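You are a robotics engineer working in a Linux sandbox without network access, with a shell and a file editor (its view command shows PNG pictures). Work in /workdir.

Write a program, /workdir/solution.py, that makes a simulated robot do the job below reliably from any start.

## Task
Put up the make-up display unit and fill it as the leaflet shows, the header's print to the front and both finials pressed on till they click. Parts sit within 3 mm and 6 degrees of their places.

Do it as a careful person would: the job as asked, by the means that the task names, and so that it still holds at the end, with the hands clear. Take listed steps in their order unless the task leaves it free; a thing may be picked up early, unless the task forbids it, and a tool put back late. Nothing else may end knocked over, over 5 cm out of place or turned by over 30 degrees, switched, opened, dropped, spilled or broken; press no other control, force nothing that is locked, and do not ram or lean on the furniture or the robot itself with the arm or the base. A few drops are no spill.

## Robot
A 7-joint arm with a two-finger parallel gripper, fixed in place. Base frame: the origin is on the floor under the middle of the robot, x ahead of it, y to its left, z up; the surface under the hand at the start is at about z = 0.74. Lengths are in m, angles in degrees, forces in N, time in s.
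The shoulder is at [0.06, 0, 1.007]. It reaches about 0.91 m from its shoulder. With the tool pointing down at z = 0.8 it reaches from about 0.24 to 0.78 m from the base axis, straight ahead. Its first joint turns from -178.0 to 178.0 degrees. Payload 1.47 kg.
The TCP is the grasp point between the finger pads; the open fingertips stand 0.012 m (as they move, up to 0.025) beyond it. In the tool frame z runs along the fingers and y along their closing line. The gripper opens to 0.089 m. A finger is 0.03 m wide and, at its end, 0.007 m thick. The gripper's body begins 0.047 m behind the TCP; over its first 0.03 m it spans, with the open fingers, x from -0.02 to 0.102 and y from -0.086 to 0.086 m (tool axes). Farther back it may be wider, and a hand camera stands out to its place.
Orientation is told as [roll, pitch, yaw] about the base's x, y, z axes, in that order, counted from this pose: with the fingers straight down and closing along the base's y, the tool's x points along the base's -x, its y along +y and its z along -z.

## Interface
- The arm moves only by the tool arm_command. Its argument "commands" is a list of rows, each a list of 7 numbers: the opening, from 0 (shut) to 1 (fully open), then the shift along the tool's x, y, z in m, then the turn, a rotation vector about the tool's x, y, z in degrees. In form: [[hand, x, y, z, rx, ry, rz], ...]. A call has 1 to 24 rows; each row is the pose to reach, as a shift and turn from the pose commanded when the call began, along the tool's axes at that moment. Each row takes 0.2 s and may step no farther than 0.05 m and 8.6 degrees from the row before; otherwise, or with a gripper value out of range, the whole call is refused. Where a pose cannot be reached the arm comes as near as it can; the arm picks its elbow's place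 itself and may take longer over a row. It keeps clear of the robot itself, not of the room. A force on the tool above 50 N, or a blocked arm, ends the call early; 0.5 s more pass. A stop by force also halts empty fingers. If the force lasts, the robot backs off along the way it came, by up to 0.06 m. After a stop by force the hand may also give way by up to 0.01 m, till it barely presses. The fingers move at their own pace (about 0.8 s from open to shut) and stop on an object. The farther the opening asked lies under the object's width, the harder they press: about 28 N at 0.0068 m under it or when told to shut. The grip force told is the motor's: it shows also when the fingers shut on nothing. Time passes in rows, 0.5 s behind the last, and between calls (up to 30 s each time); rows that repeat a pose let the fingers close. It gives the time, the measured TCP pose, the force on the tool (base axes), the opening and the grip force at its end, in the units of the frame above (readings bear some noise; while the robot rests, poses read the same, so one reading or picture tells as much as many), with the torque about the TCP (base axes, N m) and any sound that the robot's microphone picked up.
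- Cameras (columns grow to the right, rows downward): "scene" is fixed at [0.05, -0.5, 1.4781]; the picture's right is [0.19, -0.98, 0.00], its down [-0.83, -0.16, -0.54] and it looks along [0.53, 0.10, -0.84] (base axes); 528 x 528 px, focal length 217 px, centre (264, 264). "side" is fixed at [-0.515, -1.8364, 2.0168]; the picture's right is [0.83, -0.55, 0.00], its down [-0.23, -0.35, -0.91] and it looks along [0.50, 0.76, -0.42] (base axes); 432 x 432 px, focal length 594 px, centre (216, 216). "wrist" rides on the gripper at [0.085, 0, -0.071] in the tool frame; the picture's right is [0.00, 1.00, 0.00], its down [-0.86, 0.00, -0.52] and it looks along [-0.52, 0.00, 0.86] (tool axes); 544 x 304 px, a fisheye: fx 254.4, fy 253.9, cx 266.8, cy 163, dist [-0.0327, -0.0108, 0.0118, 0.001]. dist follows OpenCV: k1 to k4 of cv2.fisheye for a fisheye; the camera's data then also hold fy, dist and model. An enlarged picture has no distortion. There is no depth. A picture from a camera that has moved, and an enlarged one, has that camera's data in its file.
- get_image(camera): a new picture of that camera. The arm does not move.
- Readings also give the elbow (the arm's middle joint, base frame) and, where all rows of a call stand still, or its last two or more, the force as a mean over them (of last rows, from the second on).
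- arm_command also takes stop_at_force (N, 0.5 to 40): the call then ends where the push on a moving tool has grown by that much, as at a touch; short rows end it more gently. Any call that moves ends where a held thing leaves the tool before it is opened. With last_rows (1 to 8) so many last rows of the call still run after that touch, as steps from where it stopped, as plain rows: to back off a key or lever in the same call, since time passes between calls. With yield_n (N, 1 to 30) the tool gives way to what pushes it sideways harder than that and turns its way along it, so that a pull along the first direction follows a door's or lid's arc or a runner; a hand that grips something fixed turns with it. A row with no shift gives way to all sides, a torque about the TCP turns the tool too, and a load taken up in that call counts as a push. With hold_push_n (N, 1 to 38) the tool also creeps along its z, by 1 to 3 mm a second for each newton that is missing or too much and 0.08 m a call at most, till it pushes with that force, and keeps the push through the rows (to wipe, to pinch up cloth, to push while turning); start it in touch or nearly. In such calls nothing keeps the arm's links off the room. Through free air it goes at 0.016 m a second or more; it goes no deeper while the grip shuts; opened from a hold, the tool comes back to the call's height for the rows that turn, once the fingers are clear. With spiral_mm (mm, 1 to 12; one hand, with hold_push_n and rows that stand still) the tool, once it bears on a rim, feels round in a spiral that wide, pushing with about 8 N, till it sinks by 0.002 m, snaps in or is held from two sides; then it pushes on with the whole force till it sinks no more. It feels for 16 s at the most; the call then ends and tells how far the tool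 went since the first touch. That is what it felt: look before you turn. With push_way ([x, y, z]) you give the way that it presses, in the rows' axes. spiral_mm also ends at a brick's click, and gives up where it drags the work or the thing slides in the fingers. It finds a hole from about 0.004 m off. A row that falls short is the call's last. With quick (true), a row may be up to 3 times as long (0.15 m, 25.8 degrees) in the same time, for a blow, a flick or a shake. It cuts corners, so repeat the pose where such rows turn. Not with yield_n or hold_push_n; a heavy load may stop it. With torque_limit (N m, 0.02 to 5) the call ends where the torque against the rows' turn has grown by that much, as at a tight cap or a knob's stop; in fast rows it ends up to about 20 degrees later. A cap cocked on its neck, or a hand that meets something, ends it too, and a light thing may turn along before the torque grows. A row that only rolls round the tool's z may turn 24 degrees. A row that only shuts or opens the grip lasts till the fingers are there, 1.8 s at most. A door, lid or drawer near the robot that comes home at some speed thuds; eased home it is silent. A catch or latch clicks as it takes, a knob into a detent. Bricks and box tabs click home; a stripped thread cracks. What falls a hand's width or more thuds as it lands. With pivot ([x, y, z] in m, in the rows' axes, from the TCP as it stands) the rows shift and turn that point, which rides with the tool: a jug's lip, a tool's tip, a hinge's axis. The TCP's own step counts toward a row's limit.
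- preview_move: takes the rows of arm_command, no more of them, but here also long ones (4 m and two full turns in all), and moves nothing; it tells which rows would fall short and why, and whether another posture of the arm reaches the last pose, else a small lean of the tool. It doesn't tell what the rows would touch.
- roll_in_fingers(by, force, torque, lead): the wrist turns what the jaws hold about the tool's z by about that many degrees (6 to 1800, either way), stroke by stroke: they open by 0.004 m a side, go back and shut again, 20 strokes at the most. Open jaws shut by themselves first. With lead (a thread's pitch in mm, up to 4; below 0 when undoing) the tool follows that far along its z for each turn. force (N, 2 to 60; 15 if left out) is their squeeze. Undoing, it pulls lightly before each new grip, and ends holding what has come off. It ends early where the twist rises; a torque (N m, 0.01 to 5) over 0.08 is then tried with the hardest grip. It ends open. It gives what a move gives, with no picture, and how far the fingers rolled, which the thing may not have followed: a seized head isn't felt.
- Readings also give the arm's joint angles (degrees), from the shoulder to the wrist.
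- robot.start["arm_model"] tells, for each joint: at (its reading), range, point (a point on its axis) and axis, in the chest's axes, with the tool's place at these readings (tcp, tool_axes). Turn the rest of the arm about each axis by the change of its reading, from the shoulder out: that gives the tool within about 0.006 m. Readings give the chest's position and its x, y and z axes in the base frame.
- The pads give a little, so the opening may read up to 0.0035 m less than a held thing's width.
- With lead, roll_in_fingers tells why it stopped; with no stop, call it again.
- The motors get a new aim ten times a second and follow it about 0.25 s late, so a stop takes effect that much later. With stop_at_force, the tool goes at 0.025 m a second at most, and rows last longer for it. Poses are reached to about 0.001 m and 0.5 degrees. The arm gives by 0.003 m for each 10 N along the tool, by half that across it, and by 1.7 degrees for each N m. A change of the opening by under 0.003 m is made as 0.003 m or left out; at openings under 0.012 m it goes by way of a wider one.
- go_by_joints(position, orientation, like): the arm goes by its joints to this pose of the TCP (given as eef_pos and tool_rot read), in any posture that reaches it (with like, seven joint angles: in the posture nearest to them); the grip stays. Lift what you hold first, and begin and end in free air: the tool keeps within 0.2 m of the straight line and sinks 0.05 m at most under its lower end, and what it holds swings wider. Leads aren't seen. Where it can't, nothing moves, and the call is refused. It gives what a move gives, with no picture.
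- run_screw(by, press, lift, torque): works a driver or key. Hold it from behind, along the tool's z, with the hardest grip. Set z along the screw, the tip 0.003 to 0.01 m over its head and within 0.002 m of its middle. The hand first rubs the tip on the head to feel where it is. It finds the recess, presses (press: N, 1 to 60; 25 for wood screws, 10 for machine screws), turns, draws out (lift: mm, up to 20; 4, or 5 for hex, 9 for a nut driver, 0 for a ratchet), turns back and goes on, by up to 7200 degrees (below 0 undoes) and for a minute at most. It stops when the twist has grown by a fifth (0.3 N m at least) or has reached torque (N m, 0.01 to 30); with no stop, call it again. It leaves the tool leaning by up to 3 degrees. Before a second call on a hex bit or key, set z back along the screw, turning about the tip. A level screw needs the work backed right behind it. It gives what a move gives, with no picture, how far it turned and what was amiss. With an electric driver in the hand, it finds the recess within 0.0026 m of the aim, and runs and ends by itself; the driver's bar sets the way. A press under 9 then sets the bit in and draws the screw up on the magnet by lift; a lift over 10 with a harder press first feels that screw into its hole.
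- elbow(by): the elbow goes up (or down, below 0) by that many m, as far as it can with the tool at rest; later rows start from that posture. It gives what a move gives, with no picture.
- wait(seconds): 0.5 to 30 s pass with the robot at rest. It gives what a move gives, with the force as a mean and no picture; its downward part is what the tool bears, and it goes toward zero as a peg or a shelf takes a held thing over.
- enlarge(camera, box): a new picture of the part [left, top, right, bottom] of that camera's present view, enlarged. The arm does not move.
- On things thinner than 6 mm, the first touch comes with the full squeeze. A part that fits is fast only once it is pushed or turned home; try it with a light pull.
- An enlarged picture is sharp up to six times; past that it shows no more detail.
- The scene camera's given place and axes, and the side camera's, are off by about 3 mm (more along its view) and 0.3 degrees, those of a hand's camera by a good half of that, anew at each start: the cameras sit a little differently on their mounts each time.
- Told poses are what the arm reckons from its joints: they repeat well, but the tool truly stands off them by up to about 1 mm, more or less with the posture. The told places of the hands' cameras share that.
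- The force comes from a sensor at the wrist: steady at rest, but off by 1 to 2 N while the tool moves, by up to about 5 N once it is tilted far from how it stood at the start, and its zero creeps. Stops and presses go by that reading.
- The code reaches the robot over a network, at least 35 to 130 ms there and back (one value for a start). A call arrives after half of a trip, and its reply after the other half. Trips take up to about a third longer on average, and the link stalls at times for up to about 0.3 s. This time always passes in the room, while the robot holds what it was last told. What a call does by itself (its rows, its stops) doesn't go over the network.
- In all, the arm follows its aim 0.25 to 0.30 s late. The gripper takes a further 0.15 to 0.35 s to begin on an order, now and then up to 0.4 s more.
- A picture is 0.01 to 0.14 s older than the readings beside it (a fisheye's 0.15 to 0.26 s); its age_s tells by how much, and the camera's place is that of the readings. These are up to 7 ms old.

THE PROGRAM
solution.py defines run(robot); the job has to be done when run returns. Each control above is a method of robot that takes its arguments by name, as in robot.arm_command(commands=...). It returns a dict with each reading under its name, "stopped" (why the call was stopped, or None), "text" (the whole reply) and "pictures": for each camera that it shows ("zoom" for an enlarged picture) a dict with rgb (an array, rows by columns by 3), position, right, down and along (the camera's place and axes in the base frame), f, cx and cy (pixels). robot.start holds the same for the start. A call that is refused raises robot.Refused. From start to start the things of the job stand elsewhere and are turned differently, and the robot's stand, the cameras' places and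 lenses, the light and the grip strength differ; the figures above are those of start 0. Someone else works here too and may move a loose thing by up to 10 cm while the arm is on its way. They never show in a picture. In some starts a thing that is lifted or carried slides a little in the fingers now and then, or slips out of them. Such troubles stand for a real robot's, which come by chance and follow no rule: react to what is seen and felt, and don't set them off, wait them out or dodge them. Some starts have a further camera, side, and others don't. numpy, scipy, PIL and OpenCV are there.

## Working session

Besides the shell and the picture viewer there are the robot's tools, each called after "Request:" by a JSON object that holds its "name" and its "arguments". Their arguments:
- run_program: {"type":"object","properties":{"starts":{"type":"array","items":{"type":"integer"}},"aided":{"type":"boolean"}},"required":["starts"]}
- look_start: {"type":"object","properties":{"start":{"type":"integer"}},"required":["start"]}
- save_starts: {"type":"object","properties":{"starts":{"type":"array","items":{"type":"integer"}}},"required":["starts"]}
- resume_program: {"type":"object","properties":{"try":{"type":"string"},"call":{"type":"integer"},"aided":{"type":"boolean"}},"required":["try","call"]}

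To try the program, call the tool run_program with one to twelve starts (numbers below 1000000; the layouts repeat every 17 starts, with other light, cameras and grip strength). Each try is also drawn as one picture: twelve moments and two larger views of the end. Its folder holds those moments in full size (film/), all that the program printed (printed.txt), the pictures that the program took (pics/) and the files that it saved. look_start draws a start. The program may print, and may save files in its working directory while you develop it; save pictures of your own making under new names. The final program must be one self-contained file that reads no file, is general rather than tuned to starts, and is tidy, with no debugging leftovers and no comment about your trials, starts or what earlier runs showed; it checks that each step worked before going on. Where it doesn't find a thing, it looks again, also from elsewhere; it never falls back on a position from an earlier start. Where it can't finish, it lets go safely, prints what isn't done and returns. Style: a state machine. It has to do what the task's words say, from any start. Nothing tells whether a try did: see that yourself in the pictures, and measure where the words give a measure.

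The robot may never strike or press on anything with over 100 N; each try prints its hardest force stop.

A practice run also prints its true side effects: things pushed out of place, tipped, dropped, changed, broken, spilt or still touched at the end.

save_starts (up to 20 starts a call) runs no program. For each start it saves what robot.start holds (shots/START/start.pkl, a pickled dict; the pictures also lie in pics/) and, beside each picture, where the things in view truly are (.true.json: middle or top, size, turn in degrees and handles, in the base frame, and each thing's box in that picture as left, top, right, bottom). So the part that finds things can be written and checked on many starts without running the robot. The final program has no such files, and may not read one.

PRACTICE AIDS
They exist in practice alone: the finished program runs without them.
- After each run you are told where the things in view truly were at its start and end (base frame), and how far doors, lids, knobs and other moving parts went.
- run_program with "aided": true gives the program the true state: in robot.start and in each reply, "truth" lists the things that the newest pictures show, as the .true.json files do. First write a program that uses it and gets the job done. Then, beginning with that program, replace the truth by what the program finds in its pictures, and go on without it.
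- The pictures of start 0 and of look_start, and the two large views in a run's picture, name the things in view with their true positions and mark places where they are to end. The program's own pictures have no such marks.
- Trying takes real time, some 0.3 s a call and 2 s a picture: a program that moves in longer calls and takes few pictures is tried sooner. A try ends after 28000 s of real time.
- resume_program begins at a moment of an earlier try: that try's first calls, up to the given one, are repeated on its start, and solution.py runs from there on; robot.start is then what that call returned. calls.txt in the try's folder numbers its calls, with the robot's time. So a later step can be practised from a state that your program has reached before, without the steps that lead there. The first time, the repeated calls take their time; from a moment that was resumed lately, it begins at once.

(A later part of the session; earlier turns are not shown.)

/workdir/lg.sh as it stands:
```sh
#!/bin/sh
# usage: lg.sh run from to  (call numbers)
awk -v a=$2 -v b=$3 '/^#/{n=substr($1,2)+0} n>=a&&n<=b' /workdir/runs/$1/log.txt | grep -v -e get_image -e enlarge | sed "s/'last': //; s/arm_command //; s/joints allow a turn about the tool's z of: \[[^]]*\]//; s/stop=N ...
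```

```bash
cd /workdir; ./lg.sh 061_start510011 289 320 300
```

```text
   locate left post [552.5  37.1 752.8] tilt 0.0 yaw -88.1 moved [ 0.4 -0.2  0.9] share 0.93/0.93/124
== choose after #289 left post
   plan right post -> None mark 5.8 lean 90 w 0.018000000000000002 grip [-21.   0.   7.] q7 63/82 cpu 5.1
== approach after #289 right post
#290 {'n': 1, [0.3483, -0.0, 0.0, -0.0063, 0.0, 0.0, 0.0]} -> t1097.8 p[0.554, 0.0366, 0.9389] r[0.1, -0.4, -177.7] F[0.4, -0.7, 0.5] w0.0312 q[-26, 8, 32, 114, -5, 60, 6]  | 
#291 elbow {'by': 0.2} -> t1098.8 p[0.554, 0.0366, 0.9388] r[0.1, -0.5, -177.7] F[0.3, -0.6, 0.3] w0.0312 q[-26, 8, 32, 114, -5, 60, 6]  | out of reach, approached as far as the arm can: row 1
#292 {'n': 14, [0.3034, -0.0482, 0.2587, 0.0535, 0.5072, 0.8042, 91.4192]} -> t1102.2 p[0.5153, -0.2241, 0.8857] r[-0.3, 0.3, 90.7] F[0.4, -0.6, 0.4] w0.0272 q[-36, 12, 11, 116, -3, 52, 65]  | mF: [0.46, -0.67, 0.25] 
   locate right post [516.6 -95.5 775.3] tilt 89.9 yaw 176.1 moved [ 5.5 -5.8  0. ] share 0.67/0.62/101
== choose after #294 right post
   plan right post -> None mark 2.2 lean 90 w 0.018000000000000002 grip [-18.   0. 132.] q7 -120/33 cpu 0.7
== approach after #294 right post
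#295 {'n': 22, [0.3034, 0.0036, -0.0079, 0.0064, 0.3907, 0.3266, -174.6576]} -> t1108.7 p[0.5237, -0.227, 0.8795] r[0.5, 0.0, -94.5] F[0.4, -0.5, 0.4] w0.0272 q[-57, 17, 33, 114, -11, 52, -104]  | 
#296 {'n': 3, [0.3034, -0.0008, -0.0, 0.0095, -0.038, 0.0032, -7.7994]} -> t1109.9 p[0.5228, -0.2282, 0.8698] r[0.6, -0.1, -86.8] F[0.5, -0.6, 0.5] w0.0272 q[-58, 18, 34, 115, -12, 50, -111]  | mF: [0.38, -0.87, 0.36] 
   watch low: dark bottle 0.23/0.21 e0.55/75
   locate right post [514.6 -96.5 775.3] tilt 90.1 yaw -171.6 moved [-1.9 -1.  -0.2] share 0.85/0.76/100
== grasp after #298 right post
#299 {'n': 3, [0.3034, -0.0005, -0.0017, 0.0466, -0.5034, 0.2003, -0.2067]} -> t1111.5 p[0.5216, -0.2288, 0.8233] r[0.9, 0.2, -86.8] F[0.5, -0.7, 0.3] w0.0272 q[-56, 22, 31, 117, -16, 44, -109]  | 
#300 {'stop_at_force': 6.0, 'n': 7, [0.3034, -0.0002, 0.0001, 0.0302, -0.2028, -0.0991, -0.2114]} -> t1113.5 p[0.5226, -0.2286, 0.793] r[1.2, -0.2, -86.3] F[0.6, -0.3, 0.5] w0.0272 q[-55, 26, 29, 118, -19, 39, -107]  | 
#301 {'n': 1, [0.0, 0.0, 0.0, 0.0, 0.0, 0.0, 0.0]} -> t1115.0 p[0.5225, -0.2288, 0.7932] r[1.6, 0.1, -86.3] F[0.5, -0.4, 0.7] w0.018 q[-55, 26, 30, 119, -18, 39, -108]  | mF: [0.55, -0.4, 0.5] 
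== carry after #301 right post
#302 {'n': 4, [0.0, 0.0, 0.0007, -0.025, 0.0, -0.0, -0.0]} -> t1116.4 p[0.5225, -0.229, 0.8188] r[1.5, 0.2, -86.3] F[0.4, -0.6, -0.3] w0.018 q[-56, 23, 31, 118, -16, 42, -109]  | 
#303 {'n': 3, [0.0, 0.0003, 0.0023, -0.0892, 0.0, -0.0, -0.0]} -> t1117.8 p[0.5226, -0.2279, 0.9074] r[1.4, 0.3, -86.3] F[0.5, -0.5, -0.3] w0.018 q[-59, 14, 34, 113, -8, 55, -114]  | 
#304 elbow {'by': 0.2} -> t1118.7 p[0.5229, -0.2286, 0.9072] r[1.5, 0.2, -86.3] F[0.4, -0.7, -0.1] w0.018 q[-59, 14, 34, 113, -8, 55, -114]  | out of reach, approached as far as the arm can: row 1
#305 {'n': 22, [0.0, -0.0705, -0.1197, -0.0064, 28.4492, 54.1052, 112.6548]} -> t1123.8 p[0.408, -0.3071, 0.9108] r[-51.6, 1.9, 151.1] F[0.5, -0.6, -0.2] w0.018 q[-79, 23, 19, 107, 37, 82, -46]  | 
#306 {'n': 19, [0.0, -0.0482, 0.0633, -0.0688, 30.7607, -30.0881, 88.4293]} -> t1128.3 p[0.3208, -0.3649, 0.9017] r[-113.2, -89.8, 173.0] F[0.6, -0.5, -0.1] w0.018 q[-84, 52, 5, 82, 48, 121, 36]  | mF: [0.58, -0.45, -0.34] 
== set_down after #307 right post
   held foot shift [-0.3  -0.57  0.59] turn [-0.06 -0.29 -0.03] share 0.85/0.85/64 ok=True
#309 {'n': 1, [0.0, -0.0, 0.0005, -0.0005, -0.1442, 0.0001, 0.0]} -> t1129.4 p[0.3199, -0.3657, 0.902] r[-102.9, -89.8, 162.7] F[0.4, -0.5, -0.3] w0.018 q[-84, 52, 5, 82, 48, 122, 36]  | 
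#310 {'stop_at_force': 6.0, 'n': 5, [0.0, 0.022, 0.0002, 0.0006, -0.1441, -0.0341, 0.0111]} -> t1131.0 p[0.3207, -0.3642, 0.8807] r[-111.6, -89.8, 171.8] F[0.4, -0.3, -0.3] w0.018 q[-83, 55, 5, 80, 48, 121, 34]  | 
#311 {'stop_at_force': 3.0, 'n': 9, [0.0, 0.0127, 0.0001, -0.0011, 0.2558, -0.0038, 0.0016]} -> t1132.4 p[0.3204, -0.3644, 0.8786] r[-122.5, -89.8, -177.2] F[0.5, -0.4, 0.5] w0.018 q[-83, 56, 5, 80, 48, 121, 34] stop=stopped in row 4: the force on the tool changed by as much as was asked; the comman
!! TROUBLE the right post didn't meet the ground where it should
== recover after #311 right post
#312 {'n': 1, [0.0, -0.0, 0.0, -0.0, 0.0, 0.0, 0.0]} -> t1133.3 p[0.3204, -0.3645, 0.8786] r[-121.9, -89.8, -177.8] F[0.7, -0.4, 0.3] w0.018 q[-83, 56, 5, 80, 48, 121, 34]  | mF: [0.6, -0.42, 0.43] 
== put_back after #312 right post
#313 {'n': 1, [0.0, -0.0235, -0.0001, 0.0, -0.0, 0.0, 0.0]} -> t1134.2 p[0.3199, -0.3647, 0.9017] r[-138.8, -89.9, -161.0] F[0.8, -0.6, 0.0] w0.018 q[-83, 53, 5, 81, 48, 122, 36]  | 
#314 {'n': 22, [0.0, -0.007, -0.0811, 0.1639, -89.8265, 16.4372, -135.868]} -> t1139.3 p[0.4723, -0.2627, 0.9102] r[-7.9, 22.0, -141.6] F[0.5, -0.5, -0.2] w0.018 q[-65, 11, 25, 116, 21, 60, -92]  | 
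#315 {'n': 10, [0.0, 0.055, 0.0078, 0.0236, 2.3782, -23.334, -52.9271]} -> t1142.0 p[0.5222, -0.2294, 0.9082] r[1.2, -0.2, -86.7] F[0.4, -0.5, 0.0] w0.018 q[-57, 13, 33, 113, -8, 55, -114]  | mF: [0.4, -0.57, -0.07] 
   held foot shift [-0.12 -0.01  0.55] turn [ 0.06 -0.25 -0.02] share 0.90/0.90/64 ok=True
#317 {'n': 5, [0.0, 0.0013, -0.0013, 0.0853, 0.0936, 0.5494, -0.0544]} -> t1144.5 p[0.5222, -0.2277, 0.8235] r[1.4, 0.5, -86.6] F[0.3, -0.4, -0.1] w0.018 q[-55, 22, 29, 118, -14, 43, -110]  | 
#318 {'stop_at_force': 3.0, 'n': 24, [0.0, -0.0004, -0.0011, 0.0463, 0.0, -0.0, -0.0]} -> t1148.8 p[0.5224, -0.2282, 0.7932] r[1.4, 0.5, -86.6] F[0.3, -0.5, 0.8] w0.018 q[-53, 25, 28, 118, -16, 39, -109] stop=stopped in row 18: the force on the tool changed by as much as was asked; the commanded pos
#319 {'n': 1, [0.3034, 0.0, 0.0, 0.0, 0.0, 0.0, 0.0]} -> t1150.0 p[0.5224, -0.2282, 0.7931] r[1.4, 0.5, -86.6] F[0.3, -0.5, 0.6] w0.0272 q[-53, 25, 28, 118, -16, 39, -109]  | mF: [0.4, -0.48, 0.65] 
== recover after #319 right post
== survey after #319 
#320 {'n': 3, [0.3034, 0.0007, 0.0021, -0.0857, 0.0, -0.0, -0.0]} -> t1151.4 p[0.5232, -0.2278, 0.8788] r[1.4, 0.5, -86.6] F[0.3, -0.4, 0.2] w0.0272 q[-56, 16, 31, 115, -9, 51, -114]  | 
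```

```bash
cd /workdir; grep -v '^#' runs/061_start510011/log.txt | grep -v '^     ' | cut -c1-230 | sed -n '95,200p'; ls runs/061_start510011/dbg | sed -n '40,140p' | tr '\n' ' '
```

```text
== recover after #319 right post
== survey after #319 
   mount [0. 0. 0.] [0. 0. 0.] cpu 7 missing []
== choose after #351 
   plan right post -> None mark 3.2 lean 90 w 0.018000000000000002 grip [-21.   0. 132.] q7 -121/33 cpu 0.6
== approach after #351 right post
   watch low: dark bottle 0.26/0.19 e0.41/76
   locate right post [514.7 -96.6 775.3] tilt 89.8 yaw -10.2 moved [ 0.1 -0.3 -0.1] share 0.89/0.82/84
== grasp after #354 right post
== carry after #357 right post
== set_down after #362 right post
   held foot shift [ 0.08 -1.24  0.32] turn [-0.12  0.18 -0.29] share 0.85/0.85/64 ok=True
!! TROUBLE the right post didn't meet the ground where it should
== recover after #366 right post
== put_back after #367 right post
   SOUND ['heard: thud']
== recover after #370 right post
== survey after #370 
   mount [0. 0. 0.] [0. 0. 0.] cpu 13 missing []
== choose after #400 
   plan right post -> None mark 5.5 lean 90 w 0.018000000000000002 grip [27.  0. 67.] q7 17/-141 cpu 2.0
== approach after #400 right post
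   locate right post [ 435.3 -240.3  757. ] tilt 88.9 yaw 70.0 moved [-0.6  1.6 -0.6] share 0.84/0.61/155
   locate right post [ 435.2 -240.5  757.5] tilt 89.2 yaw 51.8 moved [-0.1 -0.2  0.1] share 0.85/0.56/152
== grasp after #405 right post
== carry after #408 right post
== set_down after #412 right post
   held foot shift [ 0.24 -0.62  0.43] turn [ 0.12 -0.29 -0.07] share 0.84/0.83/101 ok=True
== release after #416 right post
   locate right post [ 440.  -350.2  747.7] tilt 0.0 yaw -118.6 moved [-0.5 -0.4  0.3] share 0.82/0.81/76
== choose after #419 right post
   plan right post -> right post mark 13.0 lean 0 w 0.022 grip [  0.   0. 130.] q7 -14/-21 cpu 0.4
== approach after #419 right post
   locate right post [ 441.  -348.5  747.9] tilt 0.1 yaw -118.1 moved [0.9 1.5 0.2] share 0.83/0.77/147
== grasp after #423 right post
== carry after #426 right post
== align after #430 right post
   held foot shift [ 0.09 -0.86  0.1 ] turn [ 0.13  0.18 -0.08] share 0.86/0.86/100 ok=True
   locate base [488.4 -70.6 739.9] tilt 0.1 yaw -87.5 moved [-0.5  0.1 -0.2] share 0.76/0.72/89
   held foot shift [-0.08 -0.4   0.09] turn [0.18 0.   0.01] share 0.85/0.85/99 ok=True
   locate base [488.2 -70.5 739.9] tilt 0.1 yaw -87.5 moved [-0.1  0.1  0.1] share 0.77/0.73/69
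== insert after #434 right post
== release after #435 right post
   locate right post [ 560.9 -172.7  752.9] tilt 0.1 yaw -87.7 moved [0.4 0.1 0.1] share 0.90/0.89/124
== choose after #438 right post
   plan header -> header mark 12.3 lean 0 w 0.004 grip [ 0.  0. 86.] q7 55/80 cpu 0.4
== approach after #438 header
   locate header [ 579.9 -359.8  748.1] tilt 0.0 yaw -90.0 moved [ 1.2 -0.4  0.1] share 0.93/0.78/100
== grasp after #442 header
== carry after #445 header
== gauge after #449 header
   held foot shift [-0.07 -0.08  0.51] turn [-0.29 -0.08 -0.13] share 0.90/0.90/48 ok=True
== align after #454 header
   held foot shift [ 0.12 -0.02 -0.54] turn [-0.06  0.14  0.02] share 0.93/0.93/48 ok=True
   held foot shift [ 0.1   0.   -0.38] turn [ 0.02  0.11 -0.  ] share 0.93/0.93/48 ok=True
== thread after #458 header
== insert after #462 header
== release after #465 header
   locate header [558.1 -67.2 786. ] tilt 0.0 yaw -87.9 moved [ 1.2  0.6 -0.8] share 0.93/0.93/50
== choose after #468 header
   plan left finial -> left finial mark 11.9 lean 0 w 0.0247 grip [ 0.  0. 28.] q7 3/2 cpu 0.9
== approach after #468 left finial
   watch low: gold pot 0.06/0.78 e0.41/38; teal pot 0.02/0.63 e0.34/39; purple pot 0.00/0.57 e0.62/35
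   locate left finial [397.7 130.5 748. ] tilt 0.0 yaw 48.6 moved [-0.1 -0.1 -0. ] share 0.81/0.81/50
   locate left finial [397.4 130.6 748. ] tilt 0.0 yaw 48.6 moved [-0.2  0.1 -0. ] share 0.75/0.71/49
== grasp after #473 left finial
== carry after #476 left finial
== align after #480 left finial
   held foot shift [-0.06 -0.74  0.15] turn [0.05 0.   0.  ] share 0.73/0.74/22 ok=True
   locate left post [552.4  37.3 752.9] tilt 0.0 yaw -87.9 moved [-0.1  0.2  0.1] share 0.89/0.87/79
   held foot shift [ 0.01 -0.08  0.04] turn [-0.    0.02  0.  ] share 0.72/0.72/22 ok=True
   locate left post [552.3  37.3 752.6] tilt 0.0 yaw -88.4 moved [-0.1  0.1 -0.3] share 0.88/0.88/34
== insert after #484 left finial
== release after #485 left finial
   locate left finial [552.5  37.7 888.4] tilt 0.0 yaw -88.0 moved [-0.8 -0.  -0.9] share 0.84/0.83/44
== choose after #488 left finial
   plan left finial -> left finial mark 6.8 lean 0 w 0.0 grip [ 0.  0. 45.] q7 3/3 cpu 0.1
== press after #488 left finial
   locate left post [551.9  37.5 752.9] tilt 0.0 yaw -88.5 moved [-0.4  0.1  0.3] share 0.91/0.92/73
   SOUND ['heard: snap']
== choose after #499 left finial
   plan right finial -> right finial mark 11.9 lean 0 w 0.0247 grip [ 0.  0. 28.] q7 -13/-6 cpu 0.7
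== approach after #499 right finial
   watch low: purple pot 0.03/0.34 e0.63/19; pink lipstick 0.18/0.34 e0.69/38; beige lipstick 0.20/0.56 e0.58/43; red lipstick 0.00/0.21 e0.71/38; brown lipstick 0.00/0.25 e0.64/38; purple lipstick 0.00/0.23 e0.68/38; orange lipst
   locate right finial [476.2 125.1 748. ] tilt 0.0 yaw 44.5 moved [-0.5 -0.4  0. ] share 0.82/0.81/50
   locate right finial [476.3 125.4 748. ] tilt 0.0 yaw 44.5 moved [0.1 0.2 0. ] share 0.79/0.79/50
== grasp after #504 right finial
== carry after #507 right finial
== align after #511 right finial
   held foot shift [-0.09 -0.73 -0.25] turn [0.04 0.02 0.  ] share 0.74/0.75/22 ok=True
   locate right post [ 561.  -172.3  753. ] tilt 0.1 yaw -86.9 moved [0.  0.5 0.1] share 0.93/0.93/60
   held foot shift [ 0.08 -0.06  0.01] turn [0.01 0.02 0.  ] share 0.65/0.65/22 ok=True
   locate right post [ 560.8 -172.5  752.9] tilt 0.0 yaw -87.1 moved [-0.2 -0.1 -0.1] share 0.87/0.88/27
== insert after #515 right finial
== release after #516 right finial
   locate right finial [ 560.4 -172.7  888.6] tilt 0.0 yaw -102.8 moved [-0.6  0.3 -0.6] share 0.85/0.86/44
== choose after #519 right finial
   plan right finial -> right finial mark 6.8 lean 0 w 0.0 grip [ 0.  0. 45.] q7 -7/-7 cpu 0.1
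== press after #519 right finial
   locate right post [ 560.5 -172.3  753. ] tilt 0.0 yaw -89.0 moved [-0.2  0.2  0.1] share 0.87/0.87/39
   SOUND ['heard: snap']
== choose after #532 right finial
== survey after #532 
   mount [0. 0. 0.] [0. 0. 0.] cpu 8 missing []
== choose after #562 
== finish after #562 
0259_release.pkl 0262_approach.pkl 0262_choose.pkl 0262_dark_bottle.jpg 0267_grasp.pkl 0267_left_post.jpg 0270_carry.pkl 0275_align.pkl 0276_base.jpg 0279_base.jpg 0282_base.jpg 0285_base.jpg 0285_insert.pkl 0286_release.pkl 0289_approach.pkl 0289_choose.pkl 0289_left_post.jpg 0294_approach.pkl 0294_choose.pkl 0294_right_post.jpg 0298_grasp.pkl 0298_right_post.jpg 0301_carry.pkl 0307_set_down.pkl 0308_held.jpg 0311_recover.pkl 0312_put_back.pkl 0316_held.jpg 0319_recover.pkl 0319_survey.pkl 0351_approach.pkl 0351_choose.pkl 0354_grasp.pkl 0354_right_post.jpg 0357_carry.pkl 0362_set_down.pkl 0363_held.jpg 0366_recover.pkl 0367_put_back.pkl 0370_recover.pkl 0370_survey.pkl 0400_approach.pkl 0400_choose.pkl 0403_right_post.jpg 0405_grasp.pkl 0405_right_post.jpg 0408_carry.pkl 0412_set_down.pkl 0413_held.jpg 0416_release.pkl 0419_approach.pkl 0419_choose.pkl 0419_right_post.jpg 0423_grasp.pkl 0423_right_post.jpg 0426_carry.pkl 0430_align.pkl 0431_base.jpg 0434_base.jpg 0434_insert.pkl 0435_release.pkl 0438_approach.pkl 0438_choose.pkl 0438_right_post.jpg 0442_grasp.pkl 0442_header.jpg 0445_carry.pkl 0449_gauge.pkl 0454_align.pkl 0458_thread.pkl 0462_insert.pkl 0465_release.pkl 0468_approach.pkl 0468_choose.pkl 0468_header.jpg 0471_left_finial.jpg 0473_grasp.pkl 0473_left_finial.jpg 0476_carry.pkl 0480_align.pkl 0481_left_post.jpg 0484_insert.pkl 0484_left_post.jpg 0485_release.pkl 0488_choose.pkl 0488_left_finial.jpg 0488_press.pkl 0490_left_post.jpg 0499_approach.pkl 0499_choose.pkl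 0502_right_finial.jpg 0504_grasp.pkl 0504_right_finial.jpg 0507_carry.pkl 0511_align.pkl 0512_right_post.jpg 0515_insert.pkl 0515_right_post.jpg 0516_release.pkl 0519_choose.pkl 0519_press.pkl 
```

```bash
cd /workdir; cat src/25_parts.py; python3 -c "
import cv2,numpy as np
d='runs/061_start510011/dbg/'
ims=[cv2.resize(cv2.imread(d+f),(520,520)) for f in ('0298_right_post.jpg','0308_held.jpg','0363_held.jpg','0413_held.jpg')]
cv2.imwrite('v/a.png',np.vstack([np.hstack(ims[:2]),np.hstack(ims[2:])]))"
```

```text
# ------------------------------------------------ the unit and what goes with it
# On the base, x runs from left to right as seen from the front, y to the back.

TABLE_Z = 0.74
TRAY_TOP, BAR_TOP, RAIL_TOP, POST_TOP, PIN_TOP, MAT_TOP = 24, 46, 32, 135, 141, 8
RAIL_SLOT, POCKET_PITCH = (0, -4), 28
POCKETS = [((i - 2.5) * POCKET_PITCH, 0) for i in range(6)]
BOTTLE_WELLS = [(-110, -4), (110, -4)]
POT_WELLS = [(x, -64) for x in (-90, -30, 30, 90)]
SOCKETS = [(-105, 68), (105, 68)]
POST_HOLDERS, HEADER_STAND = [(-100, 25), (100, 25)], (0, 97)  # on one of the mats
OUT, IN, UP = (1, 0), (-1, 0), (0, 1)


def base_shape():
    s = Shape("base", 6, 1)
    s.box((266, 50), (0, BAR_TOP), "black", at=(0, 70), bevel=0.7, corner=3)
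    s.box((266, 140), (0, TRAY_TOP), "white", at=(0, -25), corner=5)
    for wells, radius in ((POT_WELLS, 19.3), (BOTTLE_WELLS, 15.3)):
        for well in wells:
            s.ring([*well, TRAY_TOP], radius, IN, UP)
    s.frame([*RAIL_SLOT, TRAY_TOP], (176.6, 36.6), IN, UP)
    for socket in SOCKETS:
        s.frame([*socket, BAR_TOP], (23.4, 19.4), IN, UP)
    return s.done()


def rail_shape():
    s = Shape("rail", 4, 2)
    s.box((174.8, 35), (0, RAIL_TOP), "brass", bevel=0.6, corner=1.5)
    for pocket in POCKETS:
        s.frame([*pocket, RAIL_TOP], (20.7, 20.7), IN, UP)
    return s.done()


def lipstick_shape():
    s = Shape("lipstick", 3, 4)
    s.box((19, 19), (34, 74), OWN, bevel=1.5, foot=0)
    s.box((18.5, 18.5), (0, 34), "black", bevel=0.6, top=0)
    for z in (31, 35):
        s.frame([0, 0, z], (18.8, 18.8), OUT, OUT, weight=0.5, corner=2)
    return s.done()


def bottle_shape():
    s = Shape("bottle", 3, 0)
    s.cylinder(29, (0, 57.7), OWN, bevel=4.7, foot=0)
    s.ring([0, 0, 0], 14.5, OUT, (0, -1), 2, 0.5)
    s.cylinder(22.6, (57.7, 88), "black", bevel=2.3, foot=0)
    s.ring([0, 0, 60.6], 11.3, OUT, OUT, weight=0.5)
    return s.done()


def pot_shape(lid=OWN, body="black"):
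    s = Shape("pot", 3, 0)
    s.cylinder(37, (12, 25), lid, bevel=1.4, foot=0)
    s.cylinder(36.7, (0, 12), body, bevel=1, top=0)
    s.ring([0, 0, 12], 18.4, OUT, OUT, weight=0.5)
    return s.done()


def post_shape():
    s = Shape("post", 3, 2)
    s.solid((22, 18), (0, POST_TOP), "brass")
    s.frame([0, 0, 0], (22, 18), OUT, (0, -1), 0.5, 0.5)
    for sx in (-1, 1):
        for sy in (-1, 1):
            s.line([sx * 11, sy * 9, POST_TOP / 2], Z, 66, sx * X, sy * Y, 0.5)
            s.line([sx * 11, sy * 2.7, 87], Z, 46, sx * X, -sy * Y, 0.3, 0.5)
            s.line([sx * 11, sy * 5.9, POST_TOP], Y, 2.4, sx * X, Z, 0.4, 2)
            s.line([sx * 8, sy * 2.7, POST_TOP], X, 2.4, -sy * Y, Z, 0.3, 2)
        s.line([0, sx * 9, POST_TOP], X, 10, sx * Y, Z, 0.4, 2)
        s.line([sx * 5, 0, POST_TOP], Y, 2.4, sx * X, Z, 0.3)
    s.cylinder(6, (POST_TOP, PIN_TOP), None, bevel=1.2, foot=0)
    return s.done()


def pin_shape():
    """The pin on a post's top, in the post's axes."""
    s = Shape("pin", 1.5, 0)
    s.cylinder(6, (POST_TOP, PIN_TOP), "brass", bevel=1.2, foot=0)
    return s.done()


def header_shape():
    """The print is on the face that looks along -y; only its lower part has a colour to speak of."""
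    s = Shape("header", 4, 1)
    s.solid((197.6, 2), (18, 58), "card", at=(0, -1), bevel=0.3)
    s.box((197.6, 4), (0, 100), None, bevel=0.3)
    return s.done()


def finial_shape():
    s = Shape("finial", 2, 0)
    s.cylinder(24.7, (0, 14.3), "spot", bevel=0.3, top=0, foot=0.8)
    s.solid((16, 16), (14.3, 20.5), "spot", round=True)
    s.ring([0, 0, 14.3], 12.35, OUT, (0.75, 0.66))
    s.ring([0, 0, 19], 8.2, (0.75, 0.66), (0.25, 1), weight=0.8)
    return s.done()


def mat_shape(with_holders):
    """One of the two mats carries the holders of the posts and the header."""
    s = Shape("mat", 10, 1 if with_holders else 2)
    s.box((270, 230), (0, MAT_TOP), "mat", bevel=1, corner=2)
    if with_holders:
        s.solid((207, 15), (MAT_TOP, 30), at=HEADER_STAND)
        for holder in POST_HOLDERS:
            s.solid((31, 27), (MAT_TOP, 18), at=holder)
    return s.done()


def leaflet_shape():
    s = Shape("leaflet", 12, 1)
    s.box((420, 1), (6, 303), "print", bevel=0, foot=1)
    s.solid((420, 1), (0, 6))
    return s.done()


SHAPES = {s.kind: s for s in (base_shape(), rail_shape(), lipstick_shape(), bottle_shape(), pot_shape(),
                              post_shape(), header_shape(), finial_shape(), mat_shape(False),
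                              leaflet_shape())}
HOLDER_MAT, PIN, DARK_POT = mat_shape(True), pin_shape(), pot_shape(None, "spot")

# The leaflet's steps. A seat gives the part, what carries it, where its mouth is and how deep it goes.
Seat = namedtuple("Seat", "name step kind paint carrier mouth depth")


def seats(step, kind, paints, carrier, places, top, depth):
    sides = ("left", "right") if len(places) == 2 else ("",) * len(places)
    return [Seat(f"{paint or side} {kind}".strip(), step, kind, paint, carrier, np.array([*place, top]) * MM,
                 depth * MM) for paint, side, place in zip(paints, sides, places)]


SEATS = (seats(2, "rail", [None], "base", [RAIL_SLOT], TRAY_TOP, 11)
         + seats(3, "lipstick", ["beige", "pink", "orange", "red", "purple", "brown"], "rail", POCKETS, RAIL_TOP, 24)
         + seats(4, "bottle", ["light", "dark"], "base", BOTTLE_WELLS, TRAY_TOP, 11)
         + seats(5, "pot", ["pink", "gold", "teal", "purple"], "base", POT_WELLS, TRAY_TOP, 11)
         + seats(6, "post", [None] * 2, "base", SOCKETS, BAR_TOP, 33)
         + seats(7, "header", [None], "posts", [(0, 0)], POST_TOP, 102)
         + seats(8, "finial", [None] * 2, "post", [(0, 0)] * 2, PIN_TOP, PIN_TOP - POST_TOP))
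```

View /workdir/v/a.png

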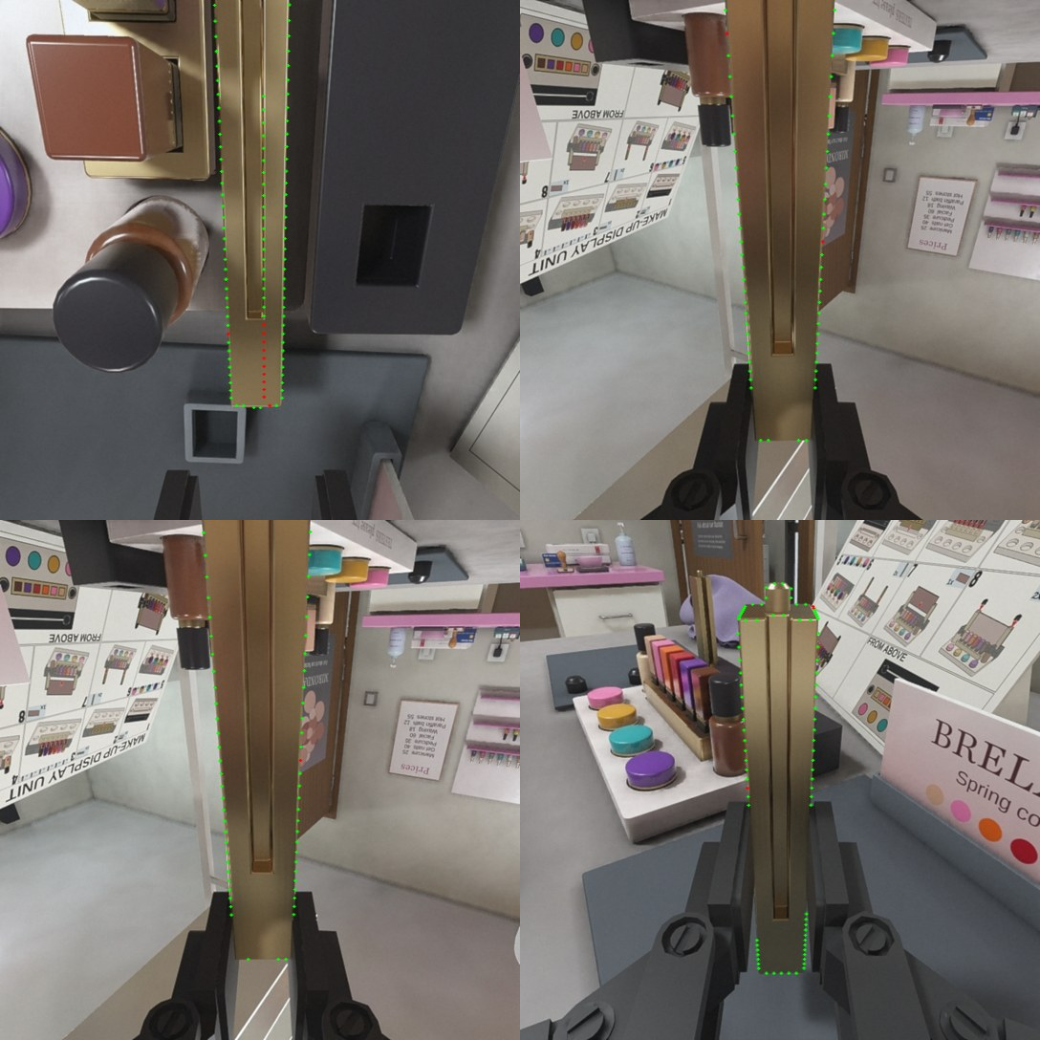

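```bash
cd /workdir; cat src/40_find.py
```

```text
# ------------------------------------------------------------ finding things

# hue and its half range; saturation and brightness ranges, the table's grey being 1
PAINTS = {
    "beige": (25, 6, 0.20, 0.42, 0.70, 1.9), "pink": (332, 9, 0.30, 0.58, 0.70, 1.9),
    "orange": (18, 6, 0.58, 0.92, 0.80, 1.9), "red": (355, 7, 0.50, 0.90, 0.50, 1.6),
    "purple": (267, 9, 0.43, 0.72, 0.45, 1.5), "brown": (13, 6, 0.25, 0.62, 0.30, 0.9),
    "light": (34, 8, 0.17, 0.35, 0.55, 1.6), "dark": (20, 7, 0.27, 0.62, 0.30, 1.0),
    "gold": (41, 6, 0.52, 0.88, 0.75, 1.9), "teal": (180, 10, 0.36, 0.85, 0.50, 1.5),
    "brass": (46, 15, 0.19, 0.62, 0.22, 1.9), "card": (352, 16, 0.09, 0.26, 0.65, 1.9),
    "cloth": (260, 14, 0.16, 0.40, 0.30, 1.6), "mat": (203, 22, 0.10, 0.34, 0.30, 0.85),
    "floor": (33, 9, 0.33, 0.66, 0.65, 1.8),
    "black": (0, 180, -1.0, 0.10, -1.0, 0.40), "white": (0, 180, -1.0, 0.10, 1.10, 9.0),
    "table": (0, 180, -1.0, 0.08, 0.50, 1.40), "glare": (0, 180, -1.0, 0.25, 1.45, 9.0),
}
TELLING = {"black": (0.7, 0.4)}  # for and against: shadows look black too, and glossy black may look grey
STANCES = {0: 1.0, 90: 0.9, 20: 0.8, 70: 0.8, 180: 0.7}  # tilts to try, and their odds
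DARK_SPOTS = {SHAPES["finial"]: 0, DARK_POT: 180}  # shapes without a colour, and the one tilt to try
AREA = np.array([[0.25, -0.70], [0.95, 0.66]])  # the part of the table that is searched
LEAFLET_LEAN = 30
GOOD_FIT, SURE_FIT, CLEAR_FIT = 0.33, 0.45, 0.56  # shares of a thing's edges that have to be found
IN_SIGHT = 8  # the least amount of them that tells its pose
ON_TABLE = (30, 30, 1, 0.3, 0.3, 10)  # slack of a fixture that is being looked for


def table_grey(views):
    """The colour that the camera gives to the table's grey."""
    greys = []
    for view in views:
        pixels = view.rgb[::4, ::4].reshape(-1, 3).astype(float) + 1
        top = pixels.max(1)
        greys.append(np.median(pixels[(pixels.min(1) > 0.7 * top) & (top > 0.8 * np.median(top))], axis=0))
    return np.median(greys, axis=0)


def within(value, low, high, soft):
    return np.clip(np.minimum(value - low, high - value) / soft + 1, 0, 1)


class Colours:
    """Tells how much each pixel of a view looks like a paint, and which are accounted for."""

    def __init__(self, view, grey):
        self.view, self._likeness, self._votes = view, {}, {}
        smooth = cv2.GaussianBlur(view.rgb.astype(np.float32), (0, 0), 0.6 if view.fisheye else 1.0)
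        self.hsv = cv2.cvtColor(smooth / grey.astype(np.float32), cv2.COLOR_RGB2HSV).astype(np.float16)
        self.free = view.inside(view.grid).astype(np.float32)
        self.cover(Thing("hand", view.hand, view.tool))

    def keep_to(self, table):
        """Leaves out the floor, which has the colour of brass."""
        rays = self.view.rays(self.view.grid)
        spots = self.view.eye + rays * (TABLE_Z - self.view.eye[2]) / np.minimum(rays[..., 2:], -0.01)
        beyond = ((spots[..., :2] < table[0] + 0.008) | (spots[..., :2] > table[1] - 0.008)).any(-1)
        self.free[beyond & (cv2.dilate(self.like("floor") + self.like("black"), np.ones((5, 5))) > 0.3)] = 0
        self._votes.clear()

    def cover(self, thing):
        """Leaves out what a known thing fills, unless other things may lie on it."""
        for solid in thing.shape.solids:
            if (thing.shape.kind, solid.paint) not in (("base", "white"), ("mat", "mat")):
                pixels = self.view.project(apply(thing.pose, corners(solid)))
                hull = cv2.convexHull(np.rint(np.clip(pixels, -5000, 5000)).astype(np.int32))
                cv2.fillConvexPoly(self.free, hull, 0)
        self._votes.clear()

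    def window(self, angle):
        return np.ones((int(self.view.focal[0] * angle / 2) * 2 + 1,) * 2)

    def like(self, paint):
        if paint not in self._likeness:
            hue, saturation, value = cv2.split(self.hsv.astype(np.float32))
            if paint == "print":
                lines = cv2.morphologyEx(value, cv2.MORPH_BLACKHAT, np.ones((5, 5))) > 0.08 * value + 0.02
                paper = cv2.dilate(self.like("table") + self.like("white"), np.ones((5, 5))) > 0.5
                likeness = cv2.morphologyEx(lines * paper * self.free, cv2.MORPH_CLOSE, self.window(0.14))
            elif paint == "spot":
                around = cv2.morphologyEx(value, cv2.MORPH_CLOSE, self.window(0.12))
                likeness = within(value / (around + 0.01), -1, 0.66, 0.1) * within(saturation, -1, 0.13, 0.05)
                likeness = cv2.morphologyEx(likeness * (value < 0.5), cv2.MORPH_CLOSE, self.window(0.025))
            else:
                middle, half, *ranges = PAINTS[paint]
                likeness = (within((hue - middle + 180) % 360 - 180, -half, half, 4)
                            * within(saturation, *ranges[:2], 0.05) * within(value, *ranges[2:], 0.08))
            self._likeness[paint] = np.rint(likeness * 255).astype(np.uint8)
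        return self._likeness[paint] * np.float32(1 / 255)

    def votes(self, paint):
        """For each pixel: 1 speaks for the paint, -1 against it. Glare and other parts say little."""
        if paint not in self._votes:
            like = self.like(paint)
            ground = np.maximum(self.like("table"), self.like("mat") * (paint != "mat"))
            against = np.maximum(ground, 0.35 * (1 - self.like("glare")))
            pro, contra = TELLING.get(paint, (1, 1))
            self._votes[paint] = self.free * (pro * like - contra * (1 - like) * against)
        return self._votes[paint]


def close_ones(colours):
    """The enlarged views, which are the ones that are fit for edges."""
    return [c.view for c in colours if c.view.fisheye is None]


def colour_score(thing, frames, colours):
    """How well the pictures' colours bear out the thing at these poses.

    Gives the votes on the surface that the views would show, and how much
    that is, both counted in whole views of the thing.
    """
    points, normals, paints = thing.shape.skin
    frames = frames.astype(np.float32)
    middles = apply(frames, thing.shape.middle[None])[..., 0, :]
    score, seen = np.zeros((2,) + middles.shape[:-1])
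    for paint in set(paints) - {""}:
        world = apply(frames, points[paints == paint].astype(np.float32))
        for c in colours:
            if not c.view.shows(middles, thing.shape.radius).any():
                continue
            sight = np.einsum("...i,...ij->...j", unit(c.view.eye - middles), frames[..., :3, :3])
            areas = np.maximum(sight @ normals[paints == paint].T, 0)
            pixels = c.view.project(world)
            score += dot(areas, c.view.sample(c.votes(thing.paint if paint == OWN else paint), pixels))
            seen += dot(areas, c.view.sample(c.free, pixels))
    return score, seen


def mean_colour(thing, frames, colours):
    """The colour score with less regard to how many views there are of a place."""
    score, seen = colour_score(thing, frames, colours)
    return score / np.sqrt(seen + 1)


def paint_share(points, paint, colours):
    """In what share of the views that see them the points have this paint, and in how many."""
    agree, count = 0, 0
    for c in colours:
        pixels = c.view.project(points.astype(np.float32))
        agree = agree + c.view.sample(c.like(paint) * c.free, pixels)
        count = count + c.view.sample(c.free, pixels)
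    return agree / np.maximum(count, 1), count


def seed_points(paint, top, colours, scene):
    """Points over the table that several views show in this paint, with weights."""
    heights = TABLE_Z + np.arange(0.006, top, 0.007)[:, None, None]
    found = []
    for c in colours:
        rays = c.view.rays(scene.rng.permutation(c.view.grid[c.like(paint) * c.free > 0.6])[:800])
        points = c.view.eye + rays * (heights - c.view.eye[2]) / np.minimum(rays[:, 2:], -0.1)
        found.append(points.reshape(-1, 3))
    points = np.vstack(found)
    points = points[((points[:, :2] > scene.table[0] - 0.02) & (points[:, :2] < scene.table[1] + 0.02)).all(1)]
    if not len(points):
        return points, np.zeros(0)
    share, count = paint_share(points, paint, colours)
    return points, np.maximum(share * count / (count + 1.5) - 0.35, 0) ** 2


def lowest(shape, frames):
    return apply(frames, shape.corners)[..., 2].min(-1)


def may_tumble(shape):
    return shape.kind not in FIXTURE_KINDS


def rested(shape, frames, scene):
    """The poses raised or lowered onto what is under their middles."""
    ground = scene.level(apply(frames, shape.middle[None])[..., 0, :]) if may_tumble(shape) else TABLE_Z
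    return shifted(frames, np.multiply.outer(ground - lowest(shape, frames), Z))


def flat_poses(thing, within_angle, scene):
    """The thing resting on each face that looks about downward, the nearest first."""
    faces = np.vstack([thing.pose[:3, :3].T, -thing.pose[:3, :3].T])
    if not thing.shape.symmetry:
        faces = np.array([faces[2], faces[5], unit(np.cross(np.cross(faces[2], Z + 1e-6), faces[2]))])
    angles = angle_between(faces, Z)
    return [rested(thing.shape, turned_about(thing.pose, thing.middle, swing(faces[i], Z)), scene)
            for i in angles.argsort() if angles[i] < within_angle]


def random_poses(thing, tilt, seeds, scene):
    """Poses with this tilt that have the first solid at the seeds; flat ones rest on the ground."""
    shape, count, rng = thing.shape, len(seeds), scene.rng
    spin = 90 * rng.integers(4, size=(count, 1)) * may_tumble(shape)
    frames = turn(rng.uniform(0, 360, (count, 1)) * Z) @ turn(tilt * X) @ turn(spin * Z)
    anchor = shape.solids[0].centre + shape.solids[0].half * rng.uniform(-0.6, 0.6, (count, 3))
    frames = shifted(frames, seeds - np.einsum("nij,nj->ni", frames[:, :3, :3], anchor))
    aloft = (rng.random(count) < 0.4 * is_free(shape, tilt)) & (lowest(shape, frames) > TABLE_Z)
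    return np.where(aloft[:, None, None], frames, rested(shape, frames, scene))


def is_free(shape, tilt):
    return may_tumble(shape) and tilt % 90 > 0


def distinct(shape, frames, scores, count):
    """The best poses, no two of which are about the same."""
    ends = apply(frames, shape.middle + np.array([Z, -Z, X * (shape.symmetry in (1, 2))]) * shape.radius)
    scores, picked = np.where(scores > 0.5 * scores.max(), scores, 0), []
    while len(picked) < count and scores.max() > 0:
        picked.append(scores.argmax())
        scores[np.linalg.norm(ends - ends[picked[-1]], axis=-1).max(-1) < 0.4 * shape.radius] = 0
    return frames[picked]


def climb(thing, frames, colours, scene, free):
    """Jiggles each pose toward better colours; only free ones may tip or leave the ground."""
    shape, tries, rng = thing.shape, 20, scene.rng
    for size in 0.7 ** np.arange(7):
        steps = rng.normal(size=(len(frames), tries, 6)) * size * (rng.random((len(frames), tries, 6)) < 0.6)
        steps[:, 0] = 0
        steps *= [0.15 * shape.radius] * 2 + [0.006] + [15 * free] * 2 + [15]
        middle = apply(frames, shape.middle[None])
        trials = (pose(middle + steps[..., :3]) @ turn(steps[..., 3:].reshape(-1, 3)).reshape(-1, tries, 4, 4)
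                  @ pose(-middle) @ frames[:, None])
        trials[..., 2, 3] += np.maximum(TABLE_Z - lowest(shape, trials), 0)
        trials = trials if free else rested(shape, trials, scene)
        scores = mean_colour(thing, trials, colours)
        frames = trials[np.arange(len(frames)), scores.argmax(1)]
    return frames, scores.max(1)


def edge_merit(result):
    return ((result.share + result.weakest) / 2 - 0.22) * result.amount


def convincing(result, share=GOOD_FIT):
    return result.share > share and result.weakest > 0.6 * share


def first_or_better(results):
    """The first fit, unless another is clearly better."""
    best = max(results, key=edge_merit)
    return best if edge_merit(best) > 1.1 * edge_merit(results[0]) + 1 else results[0]


def fit_from_afar(thing, views, others):
    """Edge fit from a rough pose; it tries the turns that colours can't tell apart."""
    shape = thing.shape
    views = [v for v in views if v.shows(thing.middle, shape.radius)]
    if not may_tumble(shape):
        return max((fit(thing, views, others, reach, ON_TABLE) for reach in (0.006, 0.015)), key=edge_merit)
    spins = {"lipstick": (0, 30, 60), "post": (0, 30, 60, 90, 120, 150)}.get(shape.kind, (0,))
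    return max((fit(thing.at(thing.pose @ turn(a * Z)), views, others, 0.004, (6, 6, 4, 6, 6, 20))
                for a in spins), key=edge_merit)


def overlaps(thing, others):
    inner = apply(thing.pose, thing.shape.skin.points)
    return any((o.shape.distance(apply(inverse(o.pose), inner)) < 0.5 * MM).mean() > 0.3 for o in others
               if o.shape.kind == thing.shape.kind or o.shape.kind not in ("base", "rail", "mat"))


def rough_poses(thing, seeds, weights, colours, scene):
    """The poses that the colours bear out best. Dark spots need many, since shadows look like them."""
    shape, rough = thing.shape, []
    stances, count = ({DARK_SPOTS[shape]: 1.0}, 12) if shape in DARK_SPOTS else (STANCES, 5)
    for tilt, odds in stances.items() if may_tumble(shape) else [(-LEAFLET_LEAN * (shape.kind == "leaflet"), 1)]:
        frames = random_poses(thing, tilt, seeds[scene.rng.choice(len(seeds), 400, p=weights / weights.sum())], scene)
        frames = distinct(shape, frames, mean_colour(thing, frames, colours), count)
        if len(frames):
            frames, scores = climb(thing, frames, colours, scene, is_free(shape, tilt))
            rough += [(odds * mean_colour(thing, frame, colours), frame)
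                      for frame in distinct(shape, frames, scores, count - 2)]
    rough.sort(key=lambda entry: -entry[0])
    return [frame for score, frame in rough[:count + 1] if score > 0.6 * rough[0][0]]


def merit(result, colours, others):
    """How well edges and colours together bear out a fit, and how likely its stance is; 0 if they don't."""
    thing = result.thing
    score, seen = colour_score(thing, thing.pose, colours)
    if thing.kind == "leaflet":
        return result.share ** 2 * result.amount * score * (score > 0.1 * seen)
    if result.share < GOOD_FIT or score <= 0.05 * seen or overlaps(thing, others):
        return 0
    odds = STANCES.get(round(thing.tilt / 10) * 10, STANCES[20])
    odds **= {"finial": 3, "header": 3, "rail": 0}.get(thing.kind, 1)
    return odds * (score / seen + 0.5) * edge_merit(result) / np.sqrt(result.amount)


def end_for_end(thing):
    """The thing turned over, with its first solid in the same place."""
    centre = apply(thing.pose, thing.shape.solids[0].centre[None])[0]
    return thing.at(turned_about(thing.pose, centre, 180 * thing.pose[:3, 0]))


def by_its_pin(post, views, others):
    """The ends of a fallen post look much alike; this puts its top where the pin is seen."""
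    ends = [fit(end, views, others, 0.002, (2,) * 6).thing for end in (post, end_for_end(post))]
    pins = [fit(Thing("pin", PIN, end.pose), views, others + [end], MM, (0.3,) * 6) for end in ends]
    as_it_is, turned = ((pin.share - 0.2) * pin.amount for pin in pins)
    return ends[1] if turned > as_it_is + 1 else post


def slid_poses(thing):
    """The thing a little way off, lengthwise and crosswise; the rail also a pocket further on."""
    level = thing.pose[:3, np.abs(thing.pose[2, :3]).argmin()]
    pockets = (-POCKET_PITCH, POCKET_PITCH) if thing.kind == "rail" else ()
    return ([shifted(thing.pose, 6 * MM * heading(bearing(level) + a)) for a in range(0, 360, 90)]
            + [thing.pose @ pose(pitch * MM * X) for pitch in pockets])


def lookalikes(thing, scene):
    """Poses that are easily taken for the one that the thing seems to have."""
    frame, ends = thing.pose, [thing, end_for_end(thing)]
    if thing.kind == "leaflet":  # its print tells its place only roughly, and makes it seem further off
        foot = pose([*place_of(frame)[:2], TABLE_Z]) @ turn(bearing(frame[:3, 0]) * Z)
        steps = [*product(range(-56, 57, 8), [0], [0]), *product([0], range(-75, 16, 15), range(-15, 16, 5))]
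        return [foot @ pose([x * MM, y * MM, 0]) @ turn(angle * Z) @ turn(-LEAFLET_LEAN * X) for x, y, angle in steps]
    if not may_tumble(thing.shape):
        return [frame] + slid_poses(thing)
    tips = [15 * heading(a) for a in range(0, 360, 90)]
    tips += {"finial": [90 * heading(a) for a in range(0, 360, 45)], "post": [90 * frame[:3, 2]],
             "rail": [a * frame[:3, 0] for a in (90, 180, 270)],
             "header": [180 * axis for axis in frame[:3, :3].T]}.get(thing.kind, [])
    return ([end.pose for end in ends] + [flat for end in ends for flat in flat_poses(end, 60, scene)]
            + [turned_about(frame, thing.middle, tip) for tip in tips] + slid_poses(thing))


def reconsider(result, colours, others, scene):
    """The best of a fit and those of its lookalikes."""
    reach, slack = (0.004, (6, 6, 3, 6, 6, 15)) if may_tumble(result.thing.shape) else (0.008, ON_TABLE)
    for _ in range(3):
        rivals = [fit(result.thing.at(frame), close_ones(colours), others, reach, slack)
                  for frame in lookalikes(result.thing, scene)]
        best = max(rivals, key=lambda rival: merit(rival, colours, others))
        if merit(best, colours, others) <= 1.05 * merit(result, colours, others):
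            break
        result = best
    return result


def search(thing, colours, scene):
    """Looks for a thing whose place is unknown; gives its fit, or None."""
    shape, others = thing.shape, scene.besides()
    seeds, weights = seed_points(thing.paint or shape.solids[0].paint,
                                 shape.height + 0.05 * may_tumble(shape), colours, scene)
    results, tried = [], [o for o in others if o.kind == shape.kind]
    for other in tried:
        weights *= other.shape.distance(apply(inverse(other.pose), seeds)) > 2 * MM
    for _ in range(8 if shape in DARK_SPOTS else 4):
        for other in tried:
            weights *= np.where(other.shape.distance(apply(inverse(other.pose), seeds)) < 0.008, 0.05, 1)
        if not weights.any() or (results and convincing(results[0], CLEAR_FIT)):
            break
        fits = [fit_from_afar(thing.at(frame), close_ones(colours), others)
                for frame in rough_poses(thing, seeds, weights, colours, scene)]
        tried = [result.thing for result in fits]
        fits.sort(key=lambda result: -merit(result, colours, others))
        if fits:
            fits[0] = reconsider(fits[0], colours, others, scene)
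        results = sorted((r for r in results + fits[:1] if merit(r, colours, others) > 0),
                         key=lambda result: -merit(result, colours, others))
    return next((result for result in results if shape.kind != "header" or convincing(result, SURE_FIT)), None)


def search_upturned(pot, colours, scene):
    """A pot that lies upside down shows hardly more than a dark spot."""
    result = search(Thing(pot.name, DARK_POT, pot.pose, "spot"), colours, scene)
    if result and result.thing.tilt > 150 and convincing(result, SURE_FIT):
        return result._replace(thing=pot.at(result.thing.pose))
    return None


def fit_held(thing, view, others):
    """The fit of a thing that may have slid and turned between the pads; None if the picture doesn't tell."""
    axes = view.tool[:3, :3]
    still = fit(thing, [view], others, 0.002, (0.5, 0.5, 1, 0.5, 0.5, 0.5), axes)
    if still.amount < IN_SIGHT:
        return still._replace(thing=thing)
    if still.weakest > CLEAR_FIT + 0.1:
        return still
    if len(visible_outline(view, thing, others)) < 0.8 * len(visible_outline(view, thing, [])):
        return still if convincing(still, CLEAR_FIT) else None

    def worth(result):
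        distance, angle = apart(*(inverse(t.pose) @ view.tool for t in (thing, result.thing)))
        return (result.share + result.weakest) / 2 - 4 / (result.amount + 4) - 3 * distance - 0.003 * angle

    angles, slack = ((0,), 0.5) if thing.kind == "finial" else ((0, -10, 10, -22, 22), 4)  # its outline shows no turn
    slides = (view.tool @ pose([x * MM, 0, z * MM]) @ turn(angle * Y) @ inverse(view.tool)
              for x, z, angle in product((0, -7, 7), (-6, 0, 6, 12, 18), angles))
    slid = max((fit(thing.at(slide @ thing.pose), [view], others, 0.004, (3, 0.5, 3, 0.5, slack, 0.5), axes)
                for slide in slides), key=worth)
    if convincing(slid, CLEAR_FIT) and worth(slid) > worth(still) + 0.08:
        return slid
    return still if convincing(still, SURE_FIT) else None


def table_extent(colours):
    """The corners of the table's top, as far as it lies in the searched area."""
    axes = [np.arange(low, high, 0.005) for low, high in AREA.T]
    grid = np.stack([*np.meshgrid(*axes, indexing="ij"), np.full([len(a) for a in axes], TABLE_Z)], -1)
    wood, seen = paint_share(grid, "floor", colours)
    patches = ndimage.label(np.pad(wood > 0.4, 1, constant_values=True))[0]
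    floor = (patches == patches[0, 0])[1:-1, 1:-1]  # brass has its colour too, but doesn't reach the area's rim
    spans, strip = [], abs(axes[1]) < 0.4
    for i, ticks in enumerate(axes):
        bare, shown = (np.compress(strip, mask, 1 - i).sum(1 - i) for mask in (floor, seen > 0))
        runs = ndimage.label(bare < (0.3, 0.12)[i] * (shown + 1))[0]
        strip = runs == np.bincount(runs[runs > 0]).argmax()
        spans.append(ticks[strip][[0, -1]])
    return np.array(spans).T
```

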